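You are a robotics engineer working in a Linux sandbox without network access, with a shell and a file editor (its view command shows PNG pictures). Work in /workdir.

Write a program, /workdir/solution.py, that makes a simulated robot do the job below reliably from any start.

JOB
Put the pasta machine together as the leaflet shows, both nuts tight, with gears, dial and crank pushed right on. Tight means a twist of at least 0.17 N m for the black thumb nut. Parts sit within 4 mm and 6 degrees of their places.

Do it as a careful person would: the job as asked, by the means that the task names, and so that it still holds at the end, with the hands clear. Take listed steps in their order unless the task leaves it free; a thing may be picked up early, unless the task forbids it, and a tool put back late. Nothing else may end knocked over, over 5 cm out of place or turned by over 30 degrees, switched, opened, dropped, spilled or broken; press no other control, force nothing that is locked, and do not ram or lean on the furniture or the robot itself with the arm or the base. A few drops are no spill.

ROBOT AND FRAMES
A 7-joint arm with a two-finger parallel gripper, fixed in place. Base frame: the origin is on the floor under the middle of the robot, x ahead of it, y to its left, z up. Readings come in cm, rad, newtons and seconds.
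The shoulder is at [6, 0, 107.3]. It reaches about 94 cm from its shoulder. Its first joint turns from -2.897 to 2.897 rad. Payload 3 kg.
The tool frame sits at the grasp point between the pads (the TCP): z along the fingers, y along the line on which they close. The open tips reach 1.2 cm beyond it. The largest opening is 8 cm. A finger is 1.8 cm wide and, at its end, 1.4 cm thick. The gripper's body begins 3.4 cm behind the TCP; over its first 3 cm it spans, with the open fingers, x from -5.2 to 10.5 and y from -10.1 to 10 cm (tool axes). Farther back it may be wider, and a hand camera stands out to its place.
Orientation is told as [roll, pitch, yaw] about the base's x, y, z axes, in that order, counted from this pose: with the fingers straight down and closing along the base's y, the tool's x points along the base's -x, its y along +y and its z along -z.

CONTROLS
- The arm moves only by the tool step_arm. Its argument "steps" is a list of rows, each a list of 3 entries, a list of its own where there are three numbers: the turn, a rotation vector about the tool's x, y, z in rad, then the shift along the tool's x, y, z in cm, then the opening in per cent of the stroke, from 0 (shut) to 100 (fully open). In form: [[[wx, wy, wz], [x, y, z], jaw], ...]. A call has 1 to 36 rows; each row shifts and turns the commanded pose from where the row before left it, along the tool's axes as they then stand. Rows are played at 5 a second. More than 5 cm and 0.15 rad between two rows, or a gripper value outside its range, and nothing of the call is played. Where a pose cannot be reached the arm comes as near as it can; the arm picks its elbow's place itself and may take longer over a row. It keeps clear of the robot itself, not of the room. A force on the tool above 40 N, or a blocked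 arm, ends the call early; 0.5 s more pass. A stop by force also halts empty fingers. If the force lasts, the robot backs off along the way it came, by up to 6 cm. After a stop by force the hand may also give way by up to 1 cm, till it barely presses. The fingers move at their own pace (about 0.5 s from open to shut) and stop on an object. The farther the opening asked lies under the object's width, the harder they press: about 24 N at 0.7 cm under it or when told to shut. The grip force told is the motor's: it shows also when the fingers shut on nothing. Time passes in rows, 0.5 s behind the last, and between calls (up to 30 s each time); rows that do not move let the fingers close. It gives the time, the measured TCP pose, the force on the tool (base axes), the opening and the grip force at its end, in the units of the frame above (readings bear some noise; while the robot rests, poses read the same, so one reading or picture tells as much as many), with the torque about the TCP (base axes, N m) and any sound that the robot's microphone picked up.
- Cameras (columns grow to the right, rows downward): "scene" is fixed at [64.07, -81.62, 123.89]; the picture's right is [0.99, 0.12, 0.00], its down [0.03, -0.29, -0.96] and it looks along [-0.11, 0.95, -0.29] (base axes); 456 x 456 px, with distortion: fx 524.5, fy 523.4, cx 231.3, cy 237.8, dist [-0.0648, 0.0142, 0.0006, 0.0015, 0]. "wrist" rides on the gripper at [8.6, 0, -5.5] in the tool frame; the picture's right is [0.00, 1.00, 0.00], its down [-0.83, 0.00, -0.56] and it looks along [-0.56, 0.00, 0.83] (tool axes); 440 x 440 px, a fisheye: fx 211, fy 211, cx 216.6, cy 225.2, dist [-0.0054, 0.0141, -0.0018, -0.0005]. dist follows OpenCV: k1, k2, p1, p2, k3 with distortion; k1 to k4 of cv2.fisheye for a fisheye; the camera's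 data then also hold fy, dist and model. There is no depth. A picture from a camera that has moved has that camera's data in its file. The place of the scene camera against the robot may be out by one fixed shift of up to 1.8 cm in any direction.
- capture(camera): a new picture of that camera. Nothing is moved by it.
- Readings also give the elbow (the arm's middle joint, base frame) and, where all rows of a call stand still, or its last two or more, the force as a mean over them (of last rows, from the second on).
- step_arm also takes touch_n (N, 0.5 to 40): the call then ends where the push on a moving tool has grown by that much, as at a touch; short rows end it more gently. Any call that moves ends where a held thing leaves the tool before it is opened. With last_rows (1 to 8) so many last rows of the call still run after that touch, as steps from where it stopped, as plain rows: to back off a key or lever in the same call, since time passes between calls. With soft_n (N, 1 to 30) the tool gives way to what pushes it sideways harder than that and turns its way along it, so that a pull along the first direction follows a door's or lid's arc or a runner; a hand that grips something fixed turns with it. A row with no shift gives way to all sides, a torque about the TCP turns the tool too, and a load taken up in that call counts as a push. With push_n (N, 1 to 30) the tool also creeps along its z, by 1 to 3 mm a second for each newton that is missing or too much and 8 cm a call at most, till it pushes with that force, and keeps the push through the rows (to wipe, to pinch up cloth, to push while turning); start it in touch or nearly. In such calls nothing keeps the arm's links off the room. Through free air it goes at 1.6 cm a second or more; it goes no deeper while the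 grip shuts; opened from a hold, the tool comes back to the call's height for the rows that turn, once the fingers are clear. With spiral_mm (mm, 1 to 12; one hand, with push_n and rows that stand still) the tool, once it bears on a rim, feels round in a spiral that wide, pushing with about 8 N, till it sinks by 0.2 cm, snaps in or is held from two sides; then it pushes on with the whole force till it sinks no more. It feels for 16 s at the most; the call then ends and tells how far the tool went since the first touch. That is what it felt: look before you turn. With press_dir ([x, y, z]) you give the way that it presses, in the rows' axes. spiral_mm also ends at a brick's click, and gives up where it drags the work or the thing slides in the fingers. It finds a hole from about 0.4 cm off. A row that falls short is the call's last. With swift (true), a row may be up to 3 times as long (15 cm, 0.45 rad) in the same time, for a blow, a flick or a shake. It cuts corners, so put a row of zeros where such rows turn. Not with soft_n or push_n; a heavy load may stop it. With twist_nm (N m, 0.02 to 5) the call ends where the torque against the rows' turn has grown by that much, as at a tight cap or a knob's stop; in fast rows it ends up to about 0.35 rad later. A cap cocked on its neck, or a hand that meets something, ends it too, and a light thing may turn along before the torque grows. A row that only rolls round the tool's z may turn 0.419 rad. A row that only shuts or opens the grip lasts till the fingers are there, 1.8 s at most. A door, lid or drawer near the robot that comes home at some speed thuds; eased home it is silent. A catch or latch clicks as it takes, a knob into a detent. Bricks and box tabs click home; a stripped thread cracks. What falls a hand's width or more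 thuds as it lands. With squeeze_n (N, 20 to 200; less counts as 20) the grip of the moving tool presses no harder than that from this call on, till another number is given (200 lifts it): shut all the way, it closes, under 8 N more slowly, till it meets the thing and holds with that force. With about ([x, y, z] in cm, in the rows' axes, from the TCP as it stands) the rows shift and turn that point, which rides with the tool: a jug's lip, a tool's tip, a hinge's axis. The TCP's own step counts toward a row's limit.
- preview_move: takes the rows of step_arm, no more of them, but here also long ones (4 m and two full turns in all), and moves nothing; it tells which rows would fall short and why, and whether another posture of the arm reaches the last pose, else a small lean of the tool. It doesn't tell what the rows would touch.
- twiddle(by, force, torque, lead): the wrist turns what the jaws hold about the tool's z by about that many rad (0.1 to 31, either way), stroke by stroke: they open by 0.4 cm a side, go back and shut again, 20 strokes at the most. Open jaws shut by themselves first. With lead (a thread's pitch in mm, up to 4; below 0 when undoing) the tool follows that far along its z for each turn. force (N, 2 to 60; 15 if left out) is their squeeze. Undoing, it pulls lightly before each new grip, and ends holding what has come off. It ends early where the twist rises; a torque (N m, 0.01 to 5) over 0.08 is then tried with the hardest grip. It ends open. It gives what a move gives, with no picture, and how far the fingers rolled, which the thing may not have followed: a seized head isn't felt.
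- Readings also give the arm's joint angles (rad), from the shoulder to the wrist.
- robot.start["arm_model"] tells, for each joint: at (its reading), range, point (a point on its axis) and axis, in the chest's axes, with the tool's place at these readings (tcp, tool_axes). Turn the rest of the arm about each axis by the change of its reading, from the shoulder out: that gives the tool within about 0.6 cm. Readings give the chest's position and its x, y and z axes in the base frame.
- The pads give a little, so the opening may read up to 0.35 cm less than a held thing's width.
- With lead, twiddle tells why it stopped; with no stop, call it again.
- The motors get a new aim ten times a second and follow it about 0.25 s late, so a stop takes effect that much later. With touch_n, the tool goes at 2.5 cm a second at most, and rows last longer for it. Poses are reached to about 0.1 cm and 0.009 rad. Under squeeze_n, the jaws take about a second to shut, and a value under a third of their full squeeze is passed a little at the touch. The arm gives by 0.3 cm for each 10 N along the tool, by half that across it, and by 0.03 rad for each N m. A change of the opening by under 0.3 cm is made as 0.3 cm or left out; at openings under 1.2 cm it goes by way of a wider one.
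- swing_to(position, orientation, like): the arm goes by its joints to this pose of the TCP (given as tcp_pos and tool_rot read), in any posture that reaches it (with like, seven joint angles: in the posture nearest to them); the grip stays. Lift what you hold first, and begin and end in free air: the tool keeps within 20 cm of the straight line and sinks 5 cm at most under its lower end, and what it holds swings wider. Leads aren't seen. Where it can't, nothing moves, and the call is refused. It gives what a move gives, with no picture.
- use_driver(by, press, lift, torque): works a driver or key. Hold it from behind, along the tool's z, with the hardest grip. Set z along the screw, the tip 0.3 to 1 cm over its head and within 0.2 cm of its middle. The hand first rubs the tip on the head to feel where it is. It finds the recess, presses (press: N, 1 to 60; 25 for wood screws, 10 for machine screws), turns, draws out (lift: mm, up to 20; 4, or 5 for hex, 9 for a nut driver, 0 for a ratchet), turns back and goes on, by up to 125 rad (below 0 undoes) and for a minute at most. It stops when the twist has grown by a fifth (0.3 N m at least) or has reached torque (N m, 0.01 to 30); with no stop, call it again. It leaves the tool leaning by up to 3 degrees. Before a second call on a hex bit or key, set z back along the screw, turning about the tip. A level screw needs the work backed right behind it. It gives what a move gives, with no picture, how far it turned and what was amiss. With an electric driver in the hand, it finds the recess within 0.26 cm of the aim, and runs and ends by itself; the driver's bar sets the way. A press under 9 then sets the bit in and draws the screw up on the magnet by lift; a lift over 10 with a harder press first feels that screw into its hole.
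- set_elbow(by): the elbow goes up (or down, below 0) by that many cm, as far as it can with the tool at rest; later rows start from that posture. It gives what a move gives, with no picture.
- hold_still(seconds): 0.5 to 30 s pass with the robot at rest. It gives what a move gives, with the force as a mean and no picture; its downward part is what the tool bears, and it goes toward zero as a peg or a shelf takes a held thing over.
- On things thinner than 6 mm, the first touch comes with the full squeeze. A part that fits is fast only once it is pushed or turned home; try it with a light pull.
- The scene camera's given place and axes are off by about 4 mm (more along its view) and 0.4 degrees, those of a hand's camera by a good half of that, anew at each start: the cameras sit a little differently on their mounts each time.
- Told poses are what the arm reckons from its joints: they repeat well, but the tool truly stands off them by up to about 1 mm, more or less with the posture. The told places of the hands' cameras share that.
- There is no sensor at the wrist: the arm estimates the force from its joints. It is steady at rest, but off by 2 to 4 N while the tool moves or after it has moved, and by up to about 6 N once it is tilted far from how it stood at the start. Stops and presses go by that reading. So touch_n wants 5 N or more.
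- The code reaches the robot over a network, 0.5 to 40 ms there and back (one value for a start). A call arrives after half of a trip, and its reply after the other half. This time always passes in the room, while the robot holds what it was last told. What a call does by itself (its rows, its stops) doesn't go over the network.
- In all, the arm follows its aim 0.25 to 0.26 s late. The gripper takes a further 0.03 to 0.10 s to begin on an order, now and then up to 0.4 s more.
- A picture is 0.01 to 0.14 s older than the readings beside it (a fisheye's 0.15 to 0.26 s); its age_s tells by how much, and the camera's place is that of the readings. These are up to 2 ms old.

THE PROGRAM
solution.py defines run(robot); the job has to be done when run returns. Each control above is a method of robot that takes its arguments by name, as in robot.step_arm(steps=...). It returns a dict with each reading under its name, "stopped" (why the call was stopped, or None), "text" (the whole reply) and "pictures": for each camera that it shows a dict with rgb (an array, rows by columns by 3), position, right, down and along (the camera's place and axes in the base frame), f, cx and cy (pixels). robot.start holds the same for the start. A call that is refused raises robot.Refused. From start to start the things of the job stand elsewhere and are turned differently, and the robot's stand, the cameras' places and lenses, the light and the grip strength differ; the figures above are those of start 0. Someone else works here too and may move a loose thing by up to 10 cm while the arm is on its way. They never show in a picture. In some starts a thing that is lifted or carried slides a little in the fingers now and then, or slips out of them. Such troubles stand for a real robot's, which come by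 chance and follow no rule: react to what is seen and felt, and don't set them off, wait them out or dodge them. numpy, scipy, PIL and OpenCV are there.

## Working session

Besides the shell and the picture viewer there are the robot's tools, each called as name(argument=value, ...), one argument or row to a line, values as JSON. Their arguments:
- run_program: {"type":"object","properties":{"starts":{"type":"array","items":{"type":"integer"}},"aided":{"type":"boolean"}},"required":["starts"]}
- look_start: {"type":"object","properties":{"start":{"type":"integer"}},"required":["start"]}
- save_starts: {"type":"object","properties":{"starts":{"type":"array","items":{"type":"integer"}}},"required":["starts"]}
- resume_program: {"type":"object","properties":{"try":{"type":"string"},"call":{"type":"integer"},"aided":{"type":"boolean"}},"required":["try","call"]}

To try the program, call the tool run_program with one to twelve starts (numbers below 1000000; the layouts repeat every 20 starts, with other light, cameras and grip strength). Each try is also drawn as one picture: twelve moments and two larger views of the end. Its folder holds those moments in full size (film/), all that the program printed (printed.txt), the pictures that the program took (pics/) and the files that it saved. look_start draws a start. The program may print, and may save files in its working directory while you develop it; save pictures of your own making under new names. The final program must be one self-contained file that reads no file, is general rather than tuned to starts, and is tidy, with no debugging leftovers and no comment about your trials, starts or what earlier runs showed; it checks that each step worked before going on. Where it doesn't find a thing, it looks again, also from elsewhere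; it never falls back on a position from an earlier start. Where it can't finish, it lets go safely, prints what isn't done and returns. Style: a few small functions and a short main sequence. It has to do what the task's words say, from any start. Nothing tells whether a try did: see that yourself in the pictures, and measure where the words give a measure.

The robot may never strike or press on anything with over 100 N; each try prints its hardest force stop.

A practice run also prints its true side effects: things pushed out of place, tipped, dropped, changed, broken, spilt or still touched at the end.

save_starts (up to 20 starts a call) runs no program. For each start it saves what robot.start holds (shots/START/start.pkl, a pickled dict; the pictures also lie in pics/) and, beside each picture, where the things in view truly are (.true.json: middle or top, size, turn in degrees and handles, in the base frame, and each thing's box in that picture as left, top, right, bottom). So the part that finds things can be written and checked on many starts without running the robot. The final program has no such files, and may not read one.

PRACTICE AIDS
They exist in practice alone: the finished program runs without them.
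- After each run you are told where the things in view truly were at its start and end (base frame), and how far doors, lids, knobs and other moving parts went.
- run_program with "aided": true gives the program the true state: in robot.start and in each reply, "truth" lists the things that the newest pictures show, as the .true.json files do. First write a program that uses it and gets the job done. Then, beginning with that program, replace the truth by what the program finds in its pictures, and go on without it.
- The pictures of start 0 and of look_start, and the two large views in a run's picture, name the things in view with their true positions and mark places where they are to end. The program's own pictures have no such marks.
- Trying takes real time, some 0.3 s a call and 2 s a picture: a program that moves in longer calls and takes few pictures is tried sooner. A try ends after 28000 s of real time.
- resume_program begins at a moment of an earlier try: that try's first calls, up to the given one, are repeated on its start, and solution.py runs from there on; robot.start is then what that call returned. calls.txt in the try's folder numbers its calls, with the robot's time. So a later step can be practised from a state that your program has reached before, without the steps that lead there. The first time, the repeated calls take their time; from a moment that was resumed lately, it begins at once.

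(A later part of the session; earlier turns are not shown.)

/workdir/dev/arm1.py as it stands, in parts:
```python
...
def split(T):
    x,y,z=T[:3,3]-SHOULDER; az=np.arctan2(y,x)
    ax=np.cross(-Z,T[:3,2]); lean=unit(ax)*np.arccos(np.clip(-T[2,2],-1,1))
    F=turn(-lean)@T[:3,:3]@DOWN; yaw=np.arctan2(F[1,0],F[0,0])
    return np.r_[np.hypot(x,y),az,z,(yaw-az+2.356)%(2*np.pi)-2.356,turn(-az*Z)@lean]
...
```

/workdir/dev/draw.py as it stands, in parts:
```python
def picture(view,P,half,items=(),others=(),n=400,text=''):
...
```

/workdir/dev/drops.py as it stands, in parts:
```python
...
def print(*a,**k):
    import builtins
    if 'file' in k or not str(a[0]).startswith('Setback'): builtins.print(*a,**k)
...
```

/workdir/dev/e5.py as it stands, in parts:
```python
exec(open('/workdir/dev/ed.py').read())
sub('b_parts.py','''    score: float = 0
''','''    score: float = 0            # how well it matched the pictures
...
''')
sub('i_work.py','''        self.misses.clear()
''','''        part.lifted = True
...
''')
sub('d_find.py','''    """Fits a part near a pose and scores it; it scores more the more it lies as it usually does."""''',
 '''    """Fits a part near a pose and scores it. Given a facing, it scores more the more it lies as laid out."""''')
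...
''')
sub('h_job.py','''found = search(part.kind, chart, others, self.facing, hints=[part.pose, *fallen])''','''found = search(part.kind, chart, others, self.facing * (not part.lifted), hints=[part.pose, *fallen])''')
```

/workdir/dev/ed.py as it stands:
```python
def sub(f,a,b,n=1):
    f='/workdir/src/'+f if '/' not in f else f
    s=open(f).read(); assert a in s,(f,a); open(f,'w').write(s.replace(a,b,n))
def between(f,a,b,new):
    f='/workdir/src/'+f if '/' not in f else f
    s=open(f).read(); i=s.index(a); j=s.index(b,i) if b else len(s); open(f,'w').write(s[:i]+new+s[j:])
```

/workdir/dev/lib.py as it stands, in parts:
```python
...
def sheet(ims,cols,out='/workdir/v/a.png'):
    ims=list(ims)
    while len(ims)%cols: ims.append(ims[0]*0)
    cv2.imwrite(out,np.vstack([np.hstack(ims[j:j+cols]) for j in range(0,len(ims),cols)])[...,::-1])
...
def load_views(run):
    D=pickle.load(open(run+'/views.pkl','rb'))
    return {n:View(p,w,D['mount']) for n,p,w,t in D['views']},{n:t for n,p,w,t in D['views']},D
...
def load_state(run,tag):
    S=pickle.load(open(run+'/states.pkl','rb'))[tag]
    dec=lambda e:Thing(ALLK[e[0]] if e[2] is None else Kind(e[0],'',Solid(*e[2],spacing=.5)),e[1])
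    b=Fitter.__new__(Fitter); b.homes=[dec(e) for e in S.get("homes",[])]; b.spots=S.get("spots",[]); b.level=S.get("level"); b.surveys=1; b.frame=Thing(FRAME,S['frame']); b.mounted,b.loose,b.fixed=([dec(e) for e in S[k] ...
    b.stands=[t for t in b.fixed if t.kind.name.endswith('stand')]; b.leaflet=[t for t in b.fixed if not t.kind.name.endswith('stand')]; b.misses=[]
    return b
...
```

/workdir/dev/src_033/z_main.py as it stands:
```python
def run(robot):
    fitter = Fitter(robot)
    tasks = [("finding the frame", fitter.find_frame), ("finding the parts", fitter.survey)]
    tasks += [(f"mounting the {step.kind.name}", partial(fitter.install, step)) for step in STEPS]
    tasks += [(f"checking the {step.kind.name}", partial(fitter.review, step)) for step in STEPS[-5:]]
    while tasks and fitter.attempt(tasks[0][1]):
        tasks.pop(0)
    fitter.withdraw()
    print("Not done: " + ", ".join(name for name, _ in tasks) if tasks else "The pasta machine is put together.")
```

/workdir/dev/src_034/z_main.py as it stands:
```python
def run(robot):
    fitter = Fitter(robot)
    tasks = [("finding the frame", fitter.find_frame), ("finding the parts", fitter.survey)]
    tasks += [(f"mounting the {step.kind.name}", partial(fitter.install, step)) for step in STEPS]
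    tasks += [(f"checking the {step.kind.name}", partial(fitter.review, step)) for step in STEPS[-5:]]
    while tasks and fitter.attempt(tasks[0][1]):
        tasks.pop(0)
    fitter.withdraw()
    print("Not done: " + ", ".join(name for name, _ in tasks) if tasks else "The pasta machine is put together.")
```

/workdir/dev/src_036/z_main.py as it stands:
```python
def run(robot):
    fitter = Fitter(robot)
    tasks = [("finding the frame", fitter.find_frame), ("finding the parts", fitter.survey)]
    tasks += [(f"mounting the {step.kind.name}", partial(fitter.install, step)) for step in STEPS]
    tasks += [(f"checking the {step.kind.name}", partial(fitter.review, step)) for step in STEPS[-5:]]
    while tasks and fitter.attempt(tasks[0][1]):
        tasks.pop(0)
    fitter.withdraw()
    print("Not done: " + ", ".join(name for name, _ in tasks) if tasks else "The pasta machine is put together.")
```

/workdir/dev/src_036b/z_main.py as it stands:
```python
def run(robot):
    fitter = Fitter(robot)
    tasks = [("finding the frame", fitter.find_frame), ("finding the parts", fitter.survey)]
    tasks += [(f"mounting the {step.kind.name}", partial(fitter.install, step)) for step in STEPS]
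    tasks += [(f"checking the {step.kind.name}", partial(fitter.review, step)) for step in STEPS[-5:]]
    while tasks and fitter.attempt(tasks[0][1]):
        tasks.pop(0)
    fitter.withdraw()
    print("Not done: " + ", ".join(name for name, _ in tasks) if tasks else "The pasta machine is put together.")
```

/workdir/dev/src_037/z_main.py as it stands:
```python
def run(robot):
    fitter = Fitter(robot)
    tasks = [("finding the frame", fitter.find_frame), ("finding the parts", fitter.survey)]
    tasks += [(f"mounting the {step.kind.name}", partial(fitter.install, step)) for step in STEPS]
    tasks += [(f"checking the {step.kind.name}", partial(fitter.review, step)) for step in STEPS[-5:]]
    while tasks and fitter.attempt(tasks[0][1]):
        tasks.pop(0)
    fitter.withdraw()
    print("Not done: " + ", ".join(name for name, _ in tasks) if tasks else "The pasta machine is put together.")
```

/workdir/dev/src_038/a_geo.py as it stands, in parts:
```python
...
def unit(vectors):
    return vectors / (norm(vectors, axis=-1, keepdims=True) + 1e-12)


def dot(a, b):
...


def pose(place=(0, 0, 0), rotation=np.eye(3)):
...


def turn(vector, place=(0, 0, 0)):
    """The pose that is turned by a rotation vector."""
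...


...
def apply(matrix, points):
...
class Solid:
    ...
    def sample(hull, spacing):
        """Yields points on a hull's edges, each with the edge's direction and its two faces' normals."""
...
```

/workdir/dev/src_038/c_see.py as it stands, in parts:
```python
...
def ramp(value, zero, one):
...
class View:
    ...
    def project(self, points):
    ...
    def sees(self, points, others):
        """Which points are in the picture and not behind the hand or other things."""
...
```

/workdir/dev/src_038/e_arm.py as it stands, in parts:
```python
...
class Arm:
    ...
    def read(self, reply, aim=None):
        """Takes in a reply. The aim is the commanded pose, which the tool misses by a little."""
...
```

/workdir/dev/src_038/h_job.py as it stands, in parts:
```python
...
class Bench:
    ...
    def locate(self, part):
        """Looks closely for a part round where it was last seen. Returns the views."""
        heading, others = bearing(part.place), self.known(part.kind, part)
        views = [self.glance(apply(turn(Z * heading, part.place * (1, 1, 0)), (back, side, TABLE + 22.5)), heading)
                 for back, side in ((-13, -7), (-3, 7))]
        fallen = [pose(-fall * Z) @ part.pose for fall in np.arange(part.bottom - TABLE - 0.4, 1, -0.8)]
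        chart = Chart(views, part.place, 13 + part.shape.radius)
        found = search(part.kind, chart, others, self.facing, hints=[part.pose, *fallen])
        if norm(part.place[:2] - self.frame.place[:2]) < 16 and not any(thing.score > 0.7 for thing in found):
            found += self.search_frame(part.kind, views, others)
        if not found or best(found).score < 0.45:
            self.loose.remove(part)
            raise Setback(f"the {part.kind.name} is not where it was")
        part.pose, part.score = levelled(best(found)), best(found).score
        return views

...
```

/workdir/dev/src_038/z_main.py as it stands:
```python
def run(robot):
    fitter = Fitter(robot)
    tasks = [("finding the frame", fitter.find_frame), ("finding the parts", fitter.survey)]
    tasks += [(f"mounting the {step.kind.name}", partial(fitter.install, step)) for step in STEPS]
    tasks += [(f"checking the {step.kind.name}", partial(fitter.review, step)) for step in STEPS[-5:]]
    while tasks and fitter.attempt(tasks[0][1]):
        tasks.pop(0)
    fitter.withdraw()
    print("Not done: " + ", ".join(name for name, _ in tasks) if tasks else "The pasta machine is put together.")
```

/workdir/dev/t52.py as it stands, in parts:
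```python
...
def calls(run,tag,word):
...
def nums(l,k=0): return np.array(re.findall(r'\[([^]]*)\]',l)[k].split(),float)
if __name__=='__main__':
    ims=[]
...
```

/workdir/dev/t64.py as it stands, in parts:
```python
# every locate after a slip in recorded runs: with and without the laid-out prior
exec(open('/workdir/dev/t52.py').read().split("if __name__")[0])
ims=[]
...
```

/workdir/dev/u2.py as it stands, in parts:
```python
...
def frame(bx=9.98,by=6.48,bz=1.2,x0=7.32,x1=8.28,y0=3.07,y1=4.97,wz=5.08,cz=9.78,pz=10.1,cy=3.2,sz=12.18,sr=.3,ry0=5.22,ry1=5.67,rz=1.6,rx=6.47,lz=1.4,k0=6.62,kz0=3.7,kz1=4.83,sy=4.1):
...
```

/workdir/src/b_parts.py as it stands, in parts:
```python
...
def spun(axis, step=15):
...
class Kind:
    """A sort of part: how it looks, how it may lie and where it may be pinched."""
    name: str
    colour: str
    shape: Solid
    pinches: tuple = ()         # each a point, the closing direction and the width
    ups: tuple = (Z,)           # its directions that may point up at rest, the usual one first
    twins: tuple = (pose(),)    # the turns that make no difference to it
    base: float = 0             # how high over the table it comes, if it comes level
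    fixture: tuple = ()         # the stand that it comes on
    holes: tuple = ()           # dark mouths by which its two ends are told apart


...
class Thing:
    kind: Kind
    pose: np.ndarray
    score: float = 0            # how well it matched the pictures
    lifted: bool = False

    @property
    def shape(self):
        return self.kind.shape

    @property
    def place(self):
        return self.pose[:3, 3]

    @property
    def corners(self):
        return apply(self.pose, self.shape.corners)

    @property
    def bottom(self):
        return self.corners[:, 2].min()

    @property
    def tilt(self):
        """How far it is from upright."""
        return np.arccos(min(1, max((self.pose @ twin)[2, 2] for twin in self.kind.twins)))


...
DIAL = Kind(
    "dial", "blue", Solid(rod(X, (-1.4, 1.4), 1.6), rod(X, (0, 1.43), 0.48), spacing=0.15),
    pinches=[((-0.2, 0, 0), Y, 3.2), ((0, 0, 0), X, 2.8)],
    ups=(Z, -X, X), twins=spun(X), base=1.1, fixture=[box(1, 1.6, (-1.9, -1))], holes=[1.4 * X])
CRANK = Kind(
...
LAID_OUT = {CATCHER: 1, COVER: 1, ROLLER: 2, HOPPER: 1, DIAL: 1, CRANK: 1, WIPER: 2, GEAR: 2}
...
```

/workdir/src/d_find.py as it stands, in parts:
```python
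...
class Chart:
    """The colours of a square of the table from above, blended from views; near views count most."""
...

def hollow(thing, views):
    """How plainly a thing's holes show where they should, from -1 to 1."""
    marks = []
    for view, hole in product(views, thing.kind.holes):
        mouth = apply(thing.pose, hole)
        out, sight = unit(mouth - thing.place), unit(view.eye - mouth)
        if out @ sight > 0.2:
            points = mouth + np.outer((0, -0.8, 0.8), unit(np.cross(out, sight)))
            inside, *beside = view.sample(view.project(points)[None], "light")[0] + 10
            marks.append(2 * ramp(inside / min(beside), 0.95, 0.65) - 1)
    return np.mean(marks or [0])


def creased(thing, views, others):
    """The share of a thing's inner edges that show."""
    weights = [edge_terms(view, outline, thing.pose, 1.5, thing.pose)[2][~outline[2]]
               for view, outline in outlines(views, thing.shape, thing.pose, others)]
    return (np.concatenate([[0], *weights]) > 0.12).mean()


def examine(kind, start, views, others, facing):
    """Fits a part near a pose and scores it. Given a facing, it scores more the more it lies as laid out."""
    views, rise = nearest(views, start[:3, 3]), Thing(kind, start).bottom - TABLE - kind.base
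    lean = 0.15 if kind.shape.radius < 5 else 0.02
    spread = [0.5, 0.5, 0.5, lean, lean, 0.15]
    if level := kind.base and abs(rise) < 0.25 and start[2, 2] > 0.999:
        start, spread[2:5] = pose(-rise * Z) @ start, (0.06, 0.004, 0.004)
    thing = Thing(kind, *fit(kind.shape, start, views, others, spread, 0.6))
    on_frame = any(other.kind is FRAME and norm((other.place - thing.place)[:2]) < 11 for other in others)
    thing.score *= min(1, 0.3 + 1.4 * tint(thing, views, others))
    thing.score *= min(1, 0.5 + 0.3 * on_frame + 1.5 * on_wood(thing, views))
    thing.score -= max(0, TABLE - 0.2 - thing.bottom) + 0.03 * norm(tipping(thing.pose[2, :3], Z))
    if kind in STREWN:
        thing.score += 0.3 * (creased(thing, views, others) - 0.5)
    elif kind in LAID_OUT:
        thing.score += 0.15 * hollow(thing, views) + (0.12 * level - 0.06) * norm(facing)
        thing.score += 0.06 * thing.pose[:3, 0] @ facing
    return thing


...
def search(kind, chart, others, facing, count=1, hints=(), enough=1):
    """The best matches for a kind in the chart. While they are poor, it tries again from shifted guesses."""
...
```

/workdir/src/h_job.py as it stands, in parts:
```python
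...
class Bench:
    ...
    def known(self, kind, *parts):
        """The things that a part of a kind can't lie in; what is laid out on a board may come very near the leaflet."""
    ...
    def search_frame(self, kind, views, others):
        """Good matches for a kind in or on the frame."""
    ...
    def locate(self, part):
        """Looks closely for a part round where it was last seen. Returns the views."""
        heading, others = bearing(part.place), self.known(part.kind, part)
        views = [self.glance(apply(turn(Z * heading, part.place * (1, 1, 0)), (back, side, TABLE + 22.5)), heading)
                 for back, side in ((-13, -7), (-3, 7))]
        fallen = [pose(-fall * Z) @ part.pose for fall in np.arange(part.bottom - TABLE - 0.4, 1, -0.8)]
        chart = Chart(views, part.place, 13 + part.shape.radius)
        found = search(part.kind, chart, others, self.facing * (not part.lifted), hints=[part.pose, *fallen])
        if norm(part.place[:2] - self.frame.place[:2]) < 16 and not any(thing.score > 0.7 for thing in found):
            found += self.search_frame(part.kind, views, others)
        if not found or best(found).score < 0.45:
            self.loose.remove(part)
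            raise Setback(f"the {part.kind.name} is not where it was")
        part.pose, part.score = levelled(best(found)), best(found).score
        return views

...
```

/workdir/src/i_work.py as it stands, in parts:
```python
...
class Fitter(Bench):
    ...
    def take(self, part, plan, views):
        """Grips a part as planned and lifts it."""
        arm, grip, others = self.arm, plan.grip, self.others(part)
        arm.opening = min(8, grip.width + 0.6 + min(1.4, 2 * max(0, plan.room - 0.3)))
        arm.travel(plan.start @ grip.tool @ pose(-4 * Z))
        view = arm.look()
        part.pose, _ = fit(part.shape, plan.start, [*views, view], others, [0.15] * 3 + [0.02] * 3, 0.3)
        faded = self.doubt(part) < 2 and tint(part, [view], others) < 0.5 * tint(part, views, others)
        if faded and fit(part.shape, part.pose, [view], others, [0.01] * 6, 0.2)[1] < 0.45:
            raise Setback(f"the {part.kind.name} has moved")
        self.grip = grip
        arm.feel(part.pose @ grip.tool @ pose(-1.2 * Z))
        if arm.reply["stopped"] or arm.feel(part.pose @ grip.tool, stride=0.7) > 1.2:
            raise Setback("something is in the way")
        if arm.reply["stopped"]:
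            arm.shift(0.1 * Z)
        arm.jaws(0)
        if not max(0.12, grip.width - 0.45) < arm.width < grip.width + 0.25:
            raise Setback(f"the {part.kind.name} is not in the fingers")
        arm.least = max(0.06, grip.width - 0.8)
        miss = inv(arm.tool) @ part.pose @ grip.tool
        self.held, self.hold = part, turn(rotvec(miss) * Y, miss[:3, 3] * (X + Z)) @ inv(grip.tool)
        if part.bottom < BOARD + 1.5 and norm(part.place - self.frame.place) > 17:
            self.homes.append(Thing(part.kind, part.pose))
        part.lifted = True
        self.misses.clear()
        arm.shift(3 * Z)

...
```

View /workdir/v/a.png

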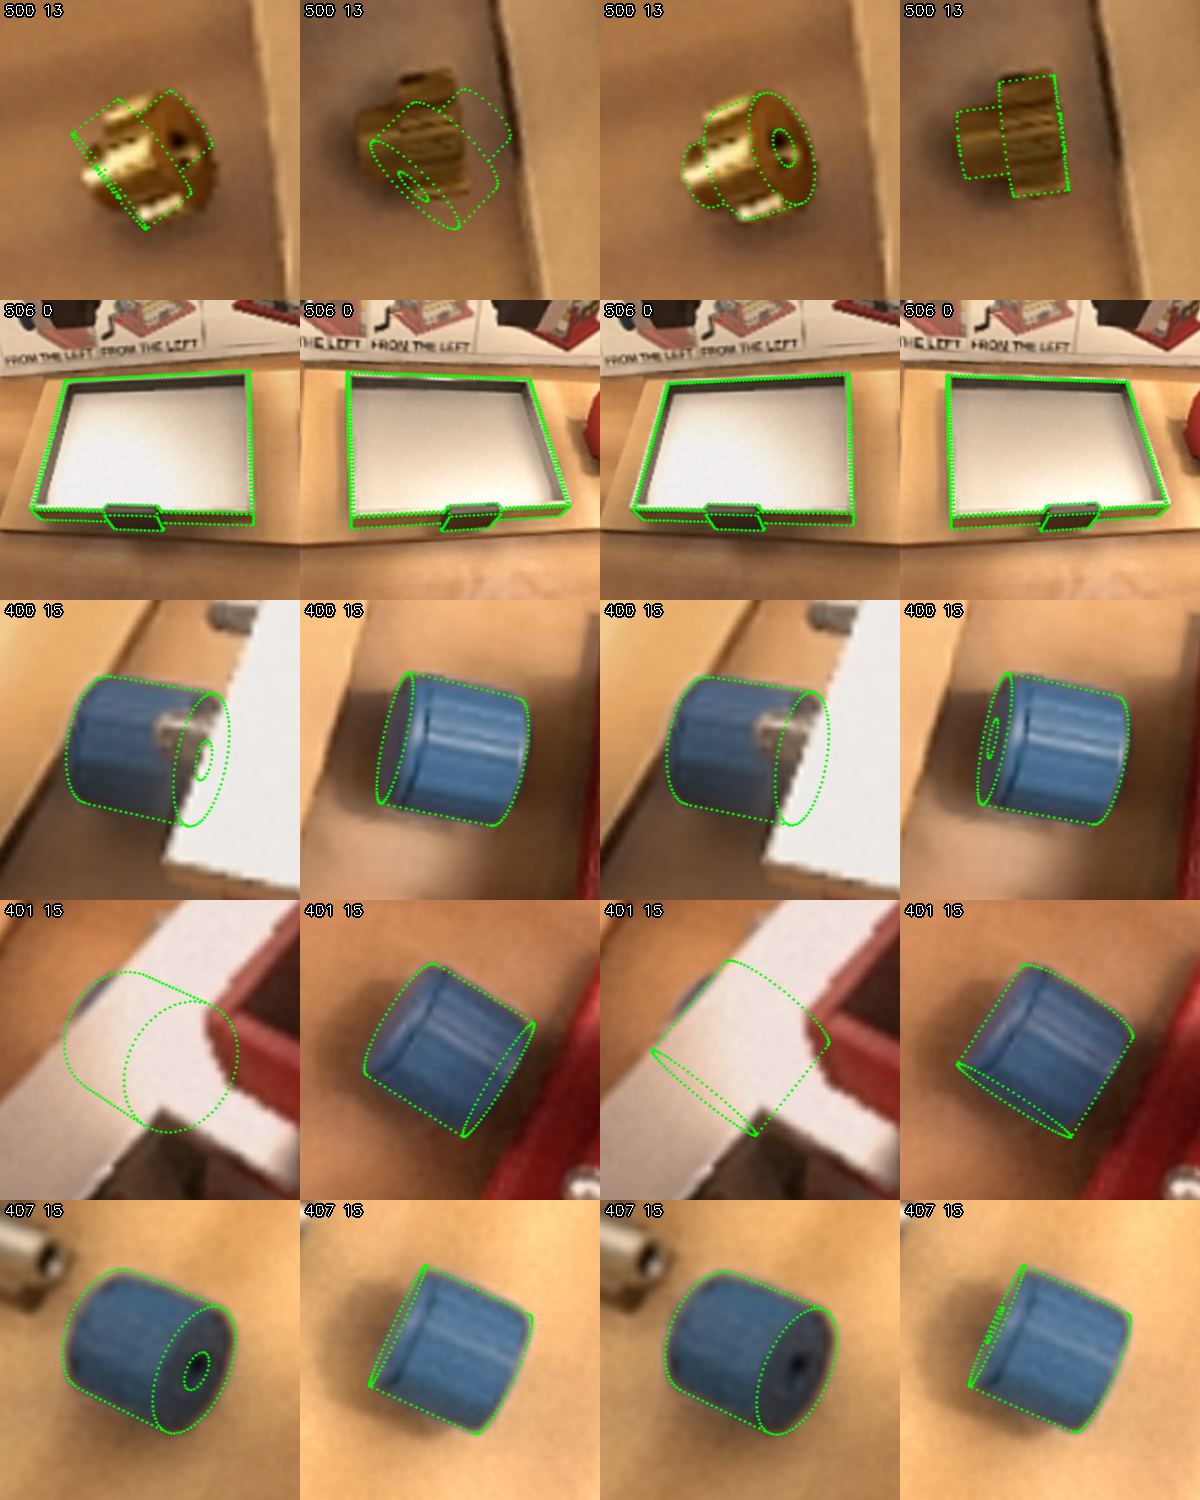

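View /workdir/v/b.png

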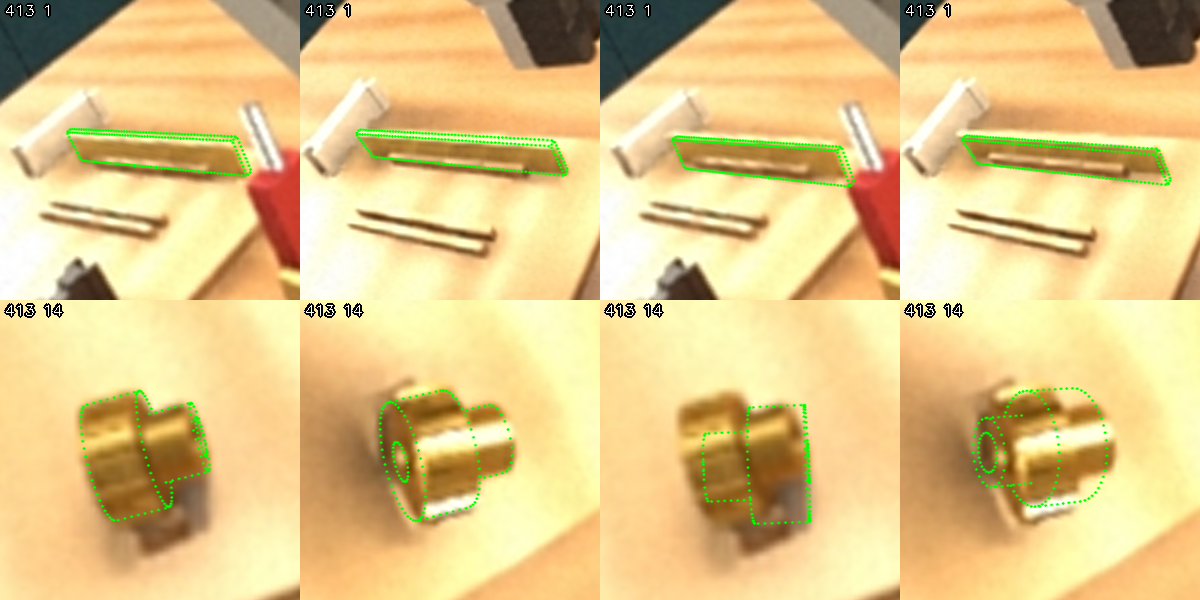

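```bash
cd /workdir; cat > dev/e6.py <<'E'
exec(open('/workdir/dev/ed.py').read())
sub('b_parts.py','''    lifted: bool = False
''','')
sub('i_work.py','''        part.lifted = True
''','')
sub('d_find.py','def hollow(thing, views):','def hollow(thing, views, others):')
sub('d_find.py','hollow(thing, views) +','hollow(thing, views, others) +')
sub('d_find.py','        if out @ sight > 0.2:','        if out @ sight > 0.2 and view.sees(mouth[None], others)[0]:')
between('h_job.py','        found = search(part.kind, chart, others, self.facing * (not','        if not found or','''        found = search(part.kind, chart, others, self.facing, hints=[part.pose, *fallen])
        if part.kind in LAID_OUT and not any(thing.score > 0.7 for thing in found):
            found += search(part.kind, chart, others, 0 * X)
        if norm(part.place[:2] - self.frame.place[:2]) < 16 and not any(thing.score > 0.7 for thing in found):
            found += self.search_frame(part.kind, views, others)
''')
E
python3 dev/e6.py; sed -n '/def locate/,/def inspect/p' src/h_job.py
cat > dev/t65.py <<'E'
# dial direction: brightness along the mantle
exec(open('/workdir/dev/t52.py').read().split("if __name__")[0])
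ims=[]
for run in sorted(glob.glob('runs/037*'))[:12]:
    V,T,D=load_views(run); ns=sorted(V); b=load_state(run,15); n,l=calls(run,15,'locate')[0]; i=ns.index(n); views=[V[k] for k in ns[i-1:i+1]]
    p=[t for t in b.loose if t.kind is DIAL][0]; others=b.known(DIAL,p); a=examine(DIAL,p.pose,views,others,b.facing); f=Thing(DIAL,a.pose@turn(Z*np.pi))
    xs=np.arange(-1.3,1.31,.1); prof=[]
    for v in views:
        e=apply(inv(a.pose),v.eye); th=np.arctan2(e[2],e[1])+np.linspace(-.7,.7,15)
        P=np.stack(np.broadcast_arrays(xs[:,None],1.6*np.cos(th),1.6*np.sin(th)),-1)
        prof.append(np.log(v.sample(v.project(apply(a.pose,P)),'light')+10).mean(1))
    pr=np.mean(prof,0); print(run[-3:],'%.2f hollow %.2f %.2f'%(a.score,hollow(a,views,others),hollow(f,views,others)),((pr-np.median(pr))*100).round().astype(int))
    ims+=[picture(v,a.place,2.8,[],[],200,run[-3:]) for v in views]
sheet(ims,8)
E
python3 dev/t65.py
```

```text
    def locate(self, part):
        """Looks closely for a part round where it was last seen. Returns the views."""
        heading, others = bearing(part.place), self.known(part.kind, part)
        views = [self.glance(apply(turn(Z * heading, part.place * (1, 1, 0)), (back, side, TABLE + 22.5)), heading)
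                 for back, side in ((-13, -7), (-3, 7))]
        fallen = [pose(-fall * Z) @ part.pose for fall in np.arange(part.bottom - TABLE - 0.4, 1, -0.8)]
        chart = Chart(views, part.place, 13 + part.shape.radius)
        found = search(part.kind, chart, others, self.facing, hints=[part.pose, *fallen])
        if part.kind in LAID_OUT and not any(thing.score > 0.7 for thing in found):
            found += search(part.kind, chart, others, 0 * X)
        if norm(part.place[:2] - self.frame.place[:2]) < 16 and not any(thing.score > 0.7 for thing in found):
            found += self.search_frame(part.kind, views, others)
        if not found or best(found).score < 0.45:
            self.loose.remove(part)
            raise Setback(f"the {part.kind.name} is not where it was")
        part.pose, part.score = levelled(best(found)), best(found).score
        return views

    def inspect(self, part, step):
500 1.04 hollow 1.00 0.00 [ 26   4 -13 -13  -2   2   2   2   1   1   1   1   0   0   0   0   0   0   0   0  -1  -1  -2  -2  -3  -7 -13]
501 1.00 hollow 1.00 0.00 [ 12   1 -11 -14  -6  -1   0   0   0   0   0   0   0   0   0   0   0   0   0   0   0   0   0   0   0   0   2]
502 0.83 hollow 0.00 1.00 [ -9  -6  -3  -2  -1  -1  -1  -1  -1   0   0   0   1   1   1   1   1   1   1   1   1   0  -2  -9 -12   2  22]
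506 1.17 hollow 1.00 0.00 [ 13   1 -14 -17  -5   0   0   0   1   0   0   0   0   0   0   0   0   0   0   0  -1  -1  -1  -1  -1  -2   1]
507 1.01 hollow 0.83 0.00 [ 14   6  -4 -10  -6  -2   0   0   0   0   0   0   0   0   0   0   0   0   0   0   0   0  -1  -1  -2  -1   4]
510 0.93 hollow 1.00 0.00 [21 11  0 -8 -7 -3 -1  0  0  0  0  0  0  0  0  0  0  0  0  0  0  0  0  0 -1 -1  0]
511 1.04 hollow 1.00 0.00 [ 17   2 -11 -12  -3   1   1   1   1   1   1   1   0   0   0   0   0   0   0  -1  -1  -1  -2  -2  -3  -5  -6]
512 1.08 hollow 1.00 0.00 [ 15   1 -16 -16  -4   0   0   0   0   0   0   0   0   0   0   0   0   0   0   0   0   0   0   0  -1  -3  -4]
514 1.04 hollow 1.00 0.00 [ 20   4 -11  -8  -2   0   2   2   1   1   1   1   1   1   0   0   0   0   0  -1  -1  -1  -1  -2  -2  -4  -3]
516 1.17 hollow 1.00 0.00 [ 18   3 -10 -13  -3   2   2   2   2   2   2   2   1   1   1   0   0   0   0   0   0   0  -1  -1  -2  -4  -3]
517 1.07 hollow 1.00 0.00 [ 18   4  -9 -12  -5   0   1   1   1   1   1   1   1   0   0   0   0   0   0  -1  -1  -1  -2  -1  -2  -3  -1]
519 1.09 hollow 1.00 0.00 [ 17   1 -13 -13  -3   0   1   0   0   0   0   0   0   0   0   0   0   0   0   0   0   0   0  -1  -1  -3  -3]
```

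View /workdir/v/a.png

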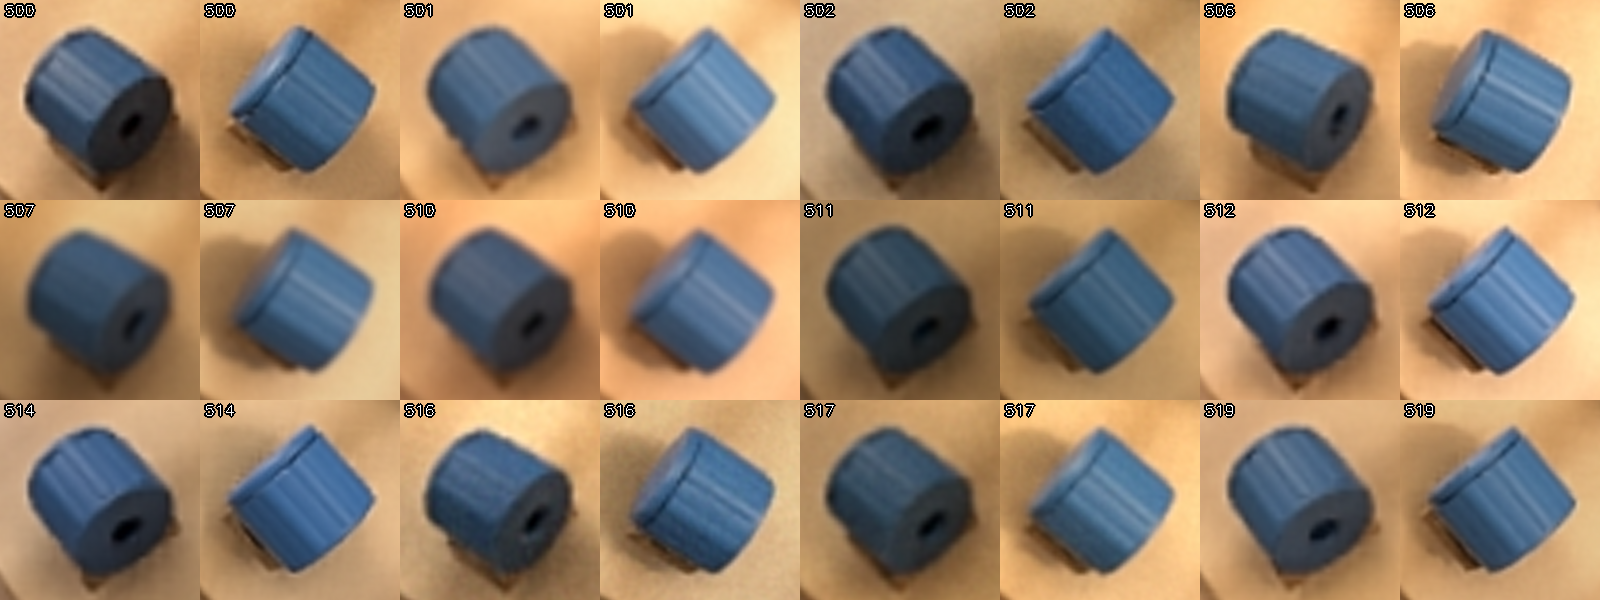

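```bash
cd /workdir; cat > dev/e7.py <<'E'
exec(open('/workdir/dev/ed.py').read())
sub('b_parts.py','''    holes: tuple = ()           # dark mouths by which its two ends are told apart
''','''    marks: tuple = ()           # dark spots that tell its ends apart: each a point, its normal and a step off it
''')
sub('b_parts.py',''', holes=[1.4 * X])''',''',
    marks=[*((1.4 * X, X, 0.8 * aside) for aside in (Y, Z)),
           *((1.6 * spin[:3, 1] - 1.05 * X, spin[:3, 1], 0.3 * X) for spin in spun(X, 30))])''')
between('d_find.py','def hollow(','def creased(','''def marked(thing, views, others):
    """How plainly a thing's dark marks show where they should, from -1 to 1."""
    spots, normals, steps = np.array(thing.kind.marks).transpose(1, 0, 2) @ thing.pose[:3, :3].T
    spots, shown = spots + thing.place, []
    for view in views:
        inside, *beside = view.sample(view.project(np.array([spots, spots - steps, spots + steps])), "light") + 10
        in_sight = (dot(normals, unit(view.eye - spots)) > 0.3) & view.sees(spots, others)
        shown += list(ramp(inside / np.min(beside, 0), 0.99, 0.92)[in_sight])
    return 2 * np.mean(shown or [0.5]) - 1


''')
sub('d_find.py','''        thing.score += 0.15 * hollow(thing, views, others) + (0.12 * level - 0.06) * norm(facing)
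        thing.score += 0.06 * thing.pose[:3, 0] @ facing
''','''        thing.score += (0.12 * level - 0.06) * norm(facing) + 0.06 * thing.pose[:3, 0] @ facing
    if kind.marks:
        thing.score += 0.15 * marked(thing, views, others)
''')
E
python3 dev/e7.py
cat > dev/t66.py <<'E'
exec(open('/workdir/dev/t52.py').read().split("if __name__")[0])
ims=[]
for run in sys.argv[2:]:
    try: cs=calls(run,15,'locate')
    except IndexError: continue
    V,T,D=load_views(run); ns=sorted(V); b=load_state(run,15); p=[t for t in b.loose if t.kind is DIAL][0]; others=b.known(DIAL,p)
    for k,(n,l) in enumerate(cs):
        i=ns.index(n); views=[V[j] for j in ns[i-1:i+1]]
        ch=Chart(views,nums(l),8); r=search(DIAL,ch,others,b.facing)
        if not r: print(run[-3:],n,None); continue
        a=r[0]; f=Thing(DIAL,a.pose@turn(Z*np.pi))
        print(run[-3:],n,a.place.round(1),'tilt %.1f face %.1f sc %.2f marks %.2f / %.2f'%(a.tilt,a.pose[:3,0]@b.facing,a.score,marked(a,views,others),marked(f,views,others)),flush=True)
        if k: ims+=[picture(v,a.place,2.8,[(DIAL.shape,a.pose)],[],200,run[-3:]) for v in views]
sheet(ims,8,sys.argv[1])
E
(timeout 570 python3 dev/t66.py v/a.png runs/036* > /tmp/a.txt 2>&1 & timeout 570 python3 dev/t66.py v/b.png runs/037* runs/034* > /tmp/b.txt 2>&1; wait); cat /tmp/a.txt /tmp/b.txt
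```

```text
400 724 [13.5 59.7 77.2] tilt 0.0 face 1.0 sc 1.04 marks 0.43 / -1.00
400 747 [33.7 54.1 76. ] tilt 0.1 face 1.0 sc 0.80 marks -0.24 / -0.89
400 751 [33.7 54.  76. ] tilt 0.1 face 1.0 sc 0.79 marks 0.32 / -1.00
401 863 [54.9  4.  77.2] tilt 0.0 face 1.0 sc 0.98 marks 0.82 / -0.95
401 888 [ 49.7 -20.2  76.1] tilt 0.1 face 1.0 sc 0.97 marks 0.74 / -0.95
401 892 [ 49.7 -20.2  76. ] tilt 0.0 face 1.0 sc 1.05 marks 0.92 / -1.00
401 908 [ 49.6 -20.   76.1] tilt 1.3 face 0.1 sc 0.65 marks 0.00 / -1.00
402 737 [ 5.2 51.9 77.2] tilt 0.0 face 0.9 sc 1.06 marks 0.98 / -0.99
402 757 [23.3 41.7 75.8] tilt 1.6 face 0.0 sc 0.73 marks -0.51 / -0.96
402 761 [23.3 41.8 75.7] tilt 1.6 face 0.0 sc 0.74 marks -0.50 / -1.00
406 550 [23.  55.5 77.2] tilt 0.0 face 1.0 sc 0.96 marks 0.38 / -0.92
406 599 [23.1 55.5 77.2] tilt 0.0 face 1.0 sc 0.98 marks 0.45 / -0.96
407 676 [18.9 59.8 77.2] tilt 0.0 face 1.0 sc 0.99 marks 0.48 / -0.93
407 696 [27.4 59.4 76.8] tilt 0.0 face 1.0 sc 0.86 marks 0.40 / -0.75
407 700 [27.4 59.4 76.9] tilt 0.0 face 1.0 sc 0.88 marks 0.40 / -0.93
413 903 [56.1 39.  77.2] tilt 0.0 face 1.0 sc 0.87 marks 0.44 / -0.82
413 923 [60.8 35.1 76.9] tilt 0.0 face 1.0 sc 0.82 marks 0.60 / -0.76
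413 927 [60.8 35.1 77. ] tilt 0.1 face 1.0 sc 0.87 marks 0.69 / -0.97
414 526 [35.7 32.5 77.2] tilt 0.0 face 1.0 sc 0.95 marks 0.75 / -0.91
417 577 [ 6.  60.2 77.2] tilt 0.0 face 1.0 sc 1.03 marks 0.65 / -0.99
417 597 [11.1 59.9 76.9] tilt 0.0 face 1.0 sc 0.98 marks 0.87 / -0.99
417 601 [11.1 59.9 76.9] tilt 0.1 face 1.0 sc 0.98 marks 0.77 / -0.98
500 539 [13.6 59.8 77.2] tilt 0.0 face 1.0 sc 1.03 marks 0.85 / -0.99
501 493 [54.9  4.1 77.2] tilt 0.0 face 1.0 sc 0.93 marks 0.54 / -0.95
502 494 [ 5.4 52.  77.2] tilt 0.0 face 0.9 sc 1.01 marks 0.58 / -0.89
506 541 [23.1 55.5 77.2] tilt 0.0 face 1.0 sc 1.16 marks 0.88 / -0.97
507 483 [19.  59.7 77.2] tilt 0.0 face 1.0 sc 0.86 marks -0.14 / -0.91
510 516 [12.6 51.7 77.2] tilt 0.0 face 0.9 sc 0.87 marks 0.38 / -0.98
511 513 [ 6.1 53.6 77.2] tilt 0.0 face 1.0 sc 1.00 marks 0.54 / -0.93
512 532 [ 5.5 58.6 77.2] tilt 0.0 face 1.0 sc 1.07 marks 0.74 / -0.97
514 467 [35.7 32.4 77.2] tilt 0.0 face 1.0 sc 1.02 marks 0.61 / -0.97
516 491 [14.5 48.7 77.2] tilt 0.0 face 1.0 sc 1.12 marks 0.70 / -0.85
517 515 [ 5.9 60.2 77.2] tilt 0.0 face 1.0 sc 1.05 marks 0.85 / -0.91
519 483 [-1.1 58.9 77.2] tilt 0.0 face 1.0 sc 1.05 marks 0.74 / -0.99
303 459 [20.4 53.1 77.2] tilt 0.0 face 1.0 sc 0.98 marks 0.13 / -0.86
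304 466 [13.5 53.4 77.2] tilt 0.0 face 1.0 sc 1.00 marks 0.56 / -0.99
305 468 [18.4 50.2 77.2] tilt 0.0 face 0.9 sc 1.10 marks 0.75 / -0.91
308 490 [14.  61.1 77.2] tilt 0.0 face 1.0 sc 0.96 marks 0.39 / -1.00
309 507 [ 8.2 62.1 77.2] tilt 0.0 face 1.0 sc 0.95 marks 0.40 / -0.88
311 518 [ 6.2 53.6 77.2] tilt 0.0 face 1.0 sc 1.00 marks 0.57 / -0.98
315 530 [ 1.8 62.5 77.2] tilt 0.0 face 1.0 sc 0.81 marks 0.40 / -1.00
318 557 [16.1 55.4 77.2] tilt 0.0 face 1.0 sc 1.02 marks 0.54 / -1.00
319 497 [-1.  58.8 77.2] tilt 0.0 face 1.0 sc 0.87 marks 0.20 / -1.00
Traceback (most recent call last):
  File "/workdir/dev/t66.py", line 14, in <module>
    sheet(ims,8,sys.argv[1])
    ~~~~~^^^^^^^^^^^^^^^^^^^
  File "<string>", line 7, in sheet
ValueError: need at least one array to concatenate
```

View /workdir/v/a.png

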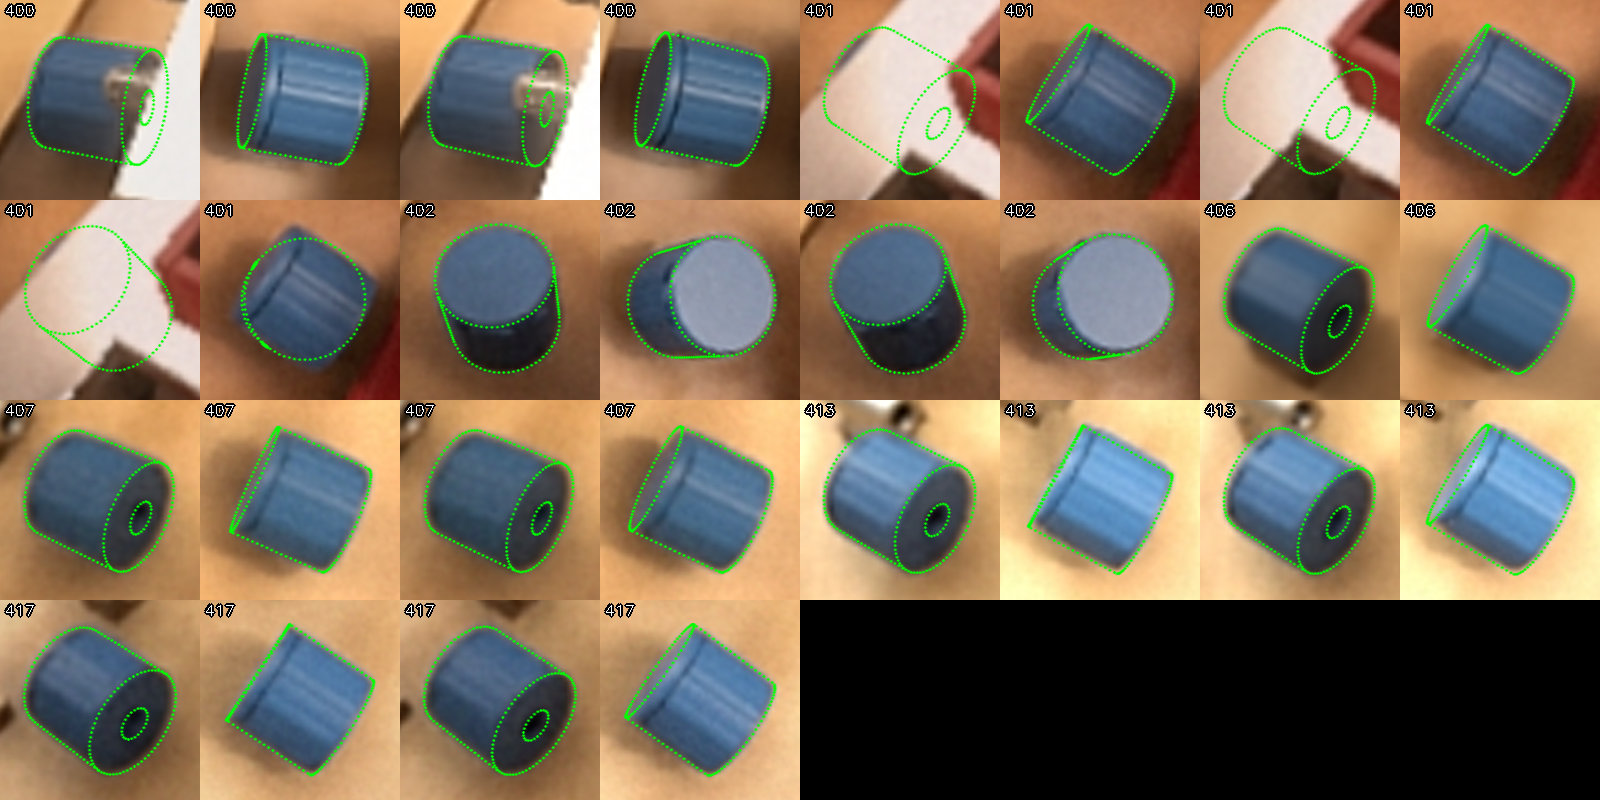

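```bash
cd /workdir; dev/build.sh src/z_main.py; wc -l solution.py; awk 'length>120' solution.py; python3 -m pyflakes solution.py 2>/dev/null; diff dev/final_037.py solution.py
```

```text
1538 solution.py
170c170
<     holes: tuple = ()           # dark mouths by which its two ends are told apart
---
>     marks: tuple = ()           # dark spots that tell its ends apart: each a point, its normal and a step off it
177c177
<     score: float = 0
---
>     score: float = 0            # how well it matched the pictures
253c253,255
<     ups=(Z, -X, X), twins=spun(X), base=1.1, fixture=[box(1, 1.6, (-1.9, -1))], holes=[1.4 * X])
---
>     ups=(Z, -X, X), twins=spun(X), base=1.1, fixture=[box(1, 1.6, (-1.9, -1))],
>     marks=[*((1.4 * X, X, 0.8 * aside) for aside in (Y, Z)),
>            *((1.6 * spin[:3, 1] - 1.05 * X, spin[:3, 1], 0.3 * X) for spin in spun(X, 30))])
540,550c542,550
< def hollow(thing, views):
<     """How plainly a thing's holes show where they should, from -1 to 1."""
<     marks = []
<     for view, hole in product(views, thing.kind.holes):
<         mouth = apply(thing.pose, hole)
<         out, sight = unit(mouth - thing.place), unit(view.eye - mouth)
<         if out @ sight > 0.2:
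<             points = mouth + np.outer((0, -0.8, 0.8), unit(np.cross(out, sight)))
<             inside, *beside = view.sample(view.project(points)[None], "light")[0] + 10
<             marks.append(2 * ramp(inside / min(beside), 0.95, 0.65) - 1)
<     return np.mean(marks or [0])
---
> def marked(thing, views, others):
>     """How plainly a thing's dark marks show where they should, from -1 to 1."""
>     spots, normals, steps = np.array(thing.kind.marks).transpose(1, 0, 2) @ thing.pose[:3, :3].T
>     spots, shown = spots + thing.place, []
>     for view in views:
>         inside, *beside = view.sample(view.project(np.array([spots, spots - steps, spots + steps])), "light") + 10
>         in_sight = (dot(normals, unit(view.eye - spots)) > 0.3) & view.sees(spots, others)
>         shown += list(ramp(inside / np.min(beside, 0), 0.99, 0.92)[in_sight])
>     return 2 * np.mean(shown or [0.5]) - 1
561c561
<     """Fits a part near a pose and scores it; it scores more the more it lies as it usually does."""
---
>     """Fits a part near a pose and scores it. Given a facing, it scores more the more it lies as laid out."""
571c571
<     thing.score += 0.12 * level - max(0, TABLE - 0.2 - thing.bottom) - 0.03 * norm(tipping(thing.pose[2, :3], Z))
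---
>     thing.score -= max(0, TABLE - 0.2 - thing.bottom) + 0.03 * norm(tipping(thing.pose[2, :3], Z))
575c575,577
<         thing.score += 0.15 * hollow(thing, views) - 0.06 * (1 - thing.pose[:3, 0] @ facing)
---
>         thing.score += (0.12 * level - 0.06) * norm(facing) + 0.06 * thing.pose[:3, 0] @ facing
>     if kind.marks:
>         thing.score += 0.15 * marked(thing, views, others)
1067a1070
>         """Follows small moves of the frame, and larger ones if two views show them."""
1069c1072,1075
<         refit(frame, views, self.mounted + list(hiding), [0.1, 0.1, 0.01, 1e-4, 1e-4, 0.01], [0.4, 0.4, 0, 0, 0, 0.04])
---
>         for slide in (0.4, 0.9)[:len(views)]:
>             if frame.score < 0.55:
>                 refit(frame, views, self.mounted + list(hiding), [0.1, 0.1, 0.01, 1e-4, 1e-4, 0.01],
>                       [slide, slide, 0, 0, 0, slide / 10])
1135a1142,1143
>         if part.kind in LAID_OUT and not any(thing.score > 0.7 for thing in found):
>             found += search(part.kind, chart, others, 0 * X)
1228c1236
<         faded = tint(part, [view], others) < 0.5 * tint(part, views, others)
---
>         faded = self.doubt(part) < 2 and tint(part, [view], others) < 0.5 * tint(part, views, others)
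1354c1362
<         arm.ease(pose(((0.4 if gap else 0.05) - rest) * direction) @ tool)
---
>         arm.ease(pose((0.4 - rest) * direction) @ tool)
1358a1367
>         arm.shift(4 * Z)
```

```bash
cd /workdir; cp solution.py dev/final_039.py; nproc; cat dev/t55.py | head -40; timeout 560 python3 dev/t55.py runs/037_start500 runs/037_start501 runs/037_start506 runs/037_start510 runs/037_start514 2>&1 | tail -60
```

```text
2
# survey regression against the stored (validated) surveys
exec(open('/workdir/dev/lib.py').read())
for run in sys.argv[1:]:
    t0=time.time(); V,T,D=load_views(run); S=allstates(run); b=load_state(run,0); old=list(b.loose); views=[V[n] for n in sorted(V) if n<S[0]['call']][-10:]
    b.take_stock(Chart(views,b.frame.place,60)); bad=[]
    for p in old:
        q=min((t for t in b.loose if t.kind is p.kind),key=lambda t:norm(t.place-p.place),default=None)
        if q is None or norm(q.place-p.place)>1.2 or abs(q.tilt-p.tilt)>.6: bad.append((p.kind.name,p.place,round(p.tilt,1),q and (q.place,round(q.tilt,1),round(q.score,2))))
    print(run[-3:],len(old),len(b.loose),'min %.2f %s'%min((t.score,t.kind.name) for t in b.loose),bad,'%.0fs'%(time.time()-t0),flush=True)
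500 17 17 min 0.87 crank [] 91s
501 17 17 min 0.63 thumb nut [] 117s
506 17 17 min 0.89 crank [] 83s
510 17 17 min 0.61 thumb nut [] 121s
514 17 17 min 0.84 lower bearing [] 88s
```

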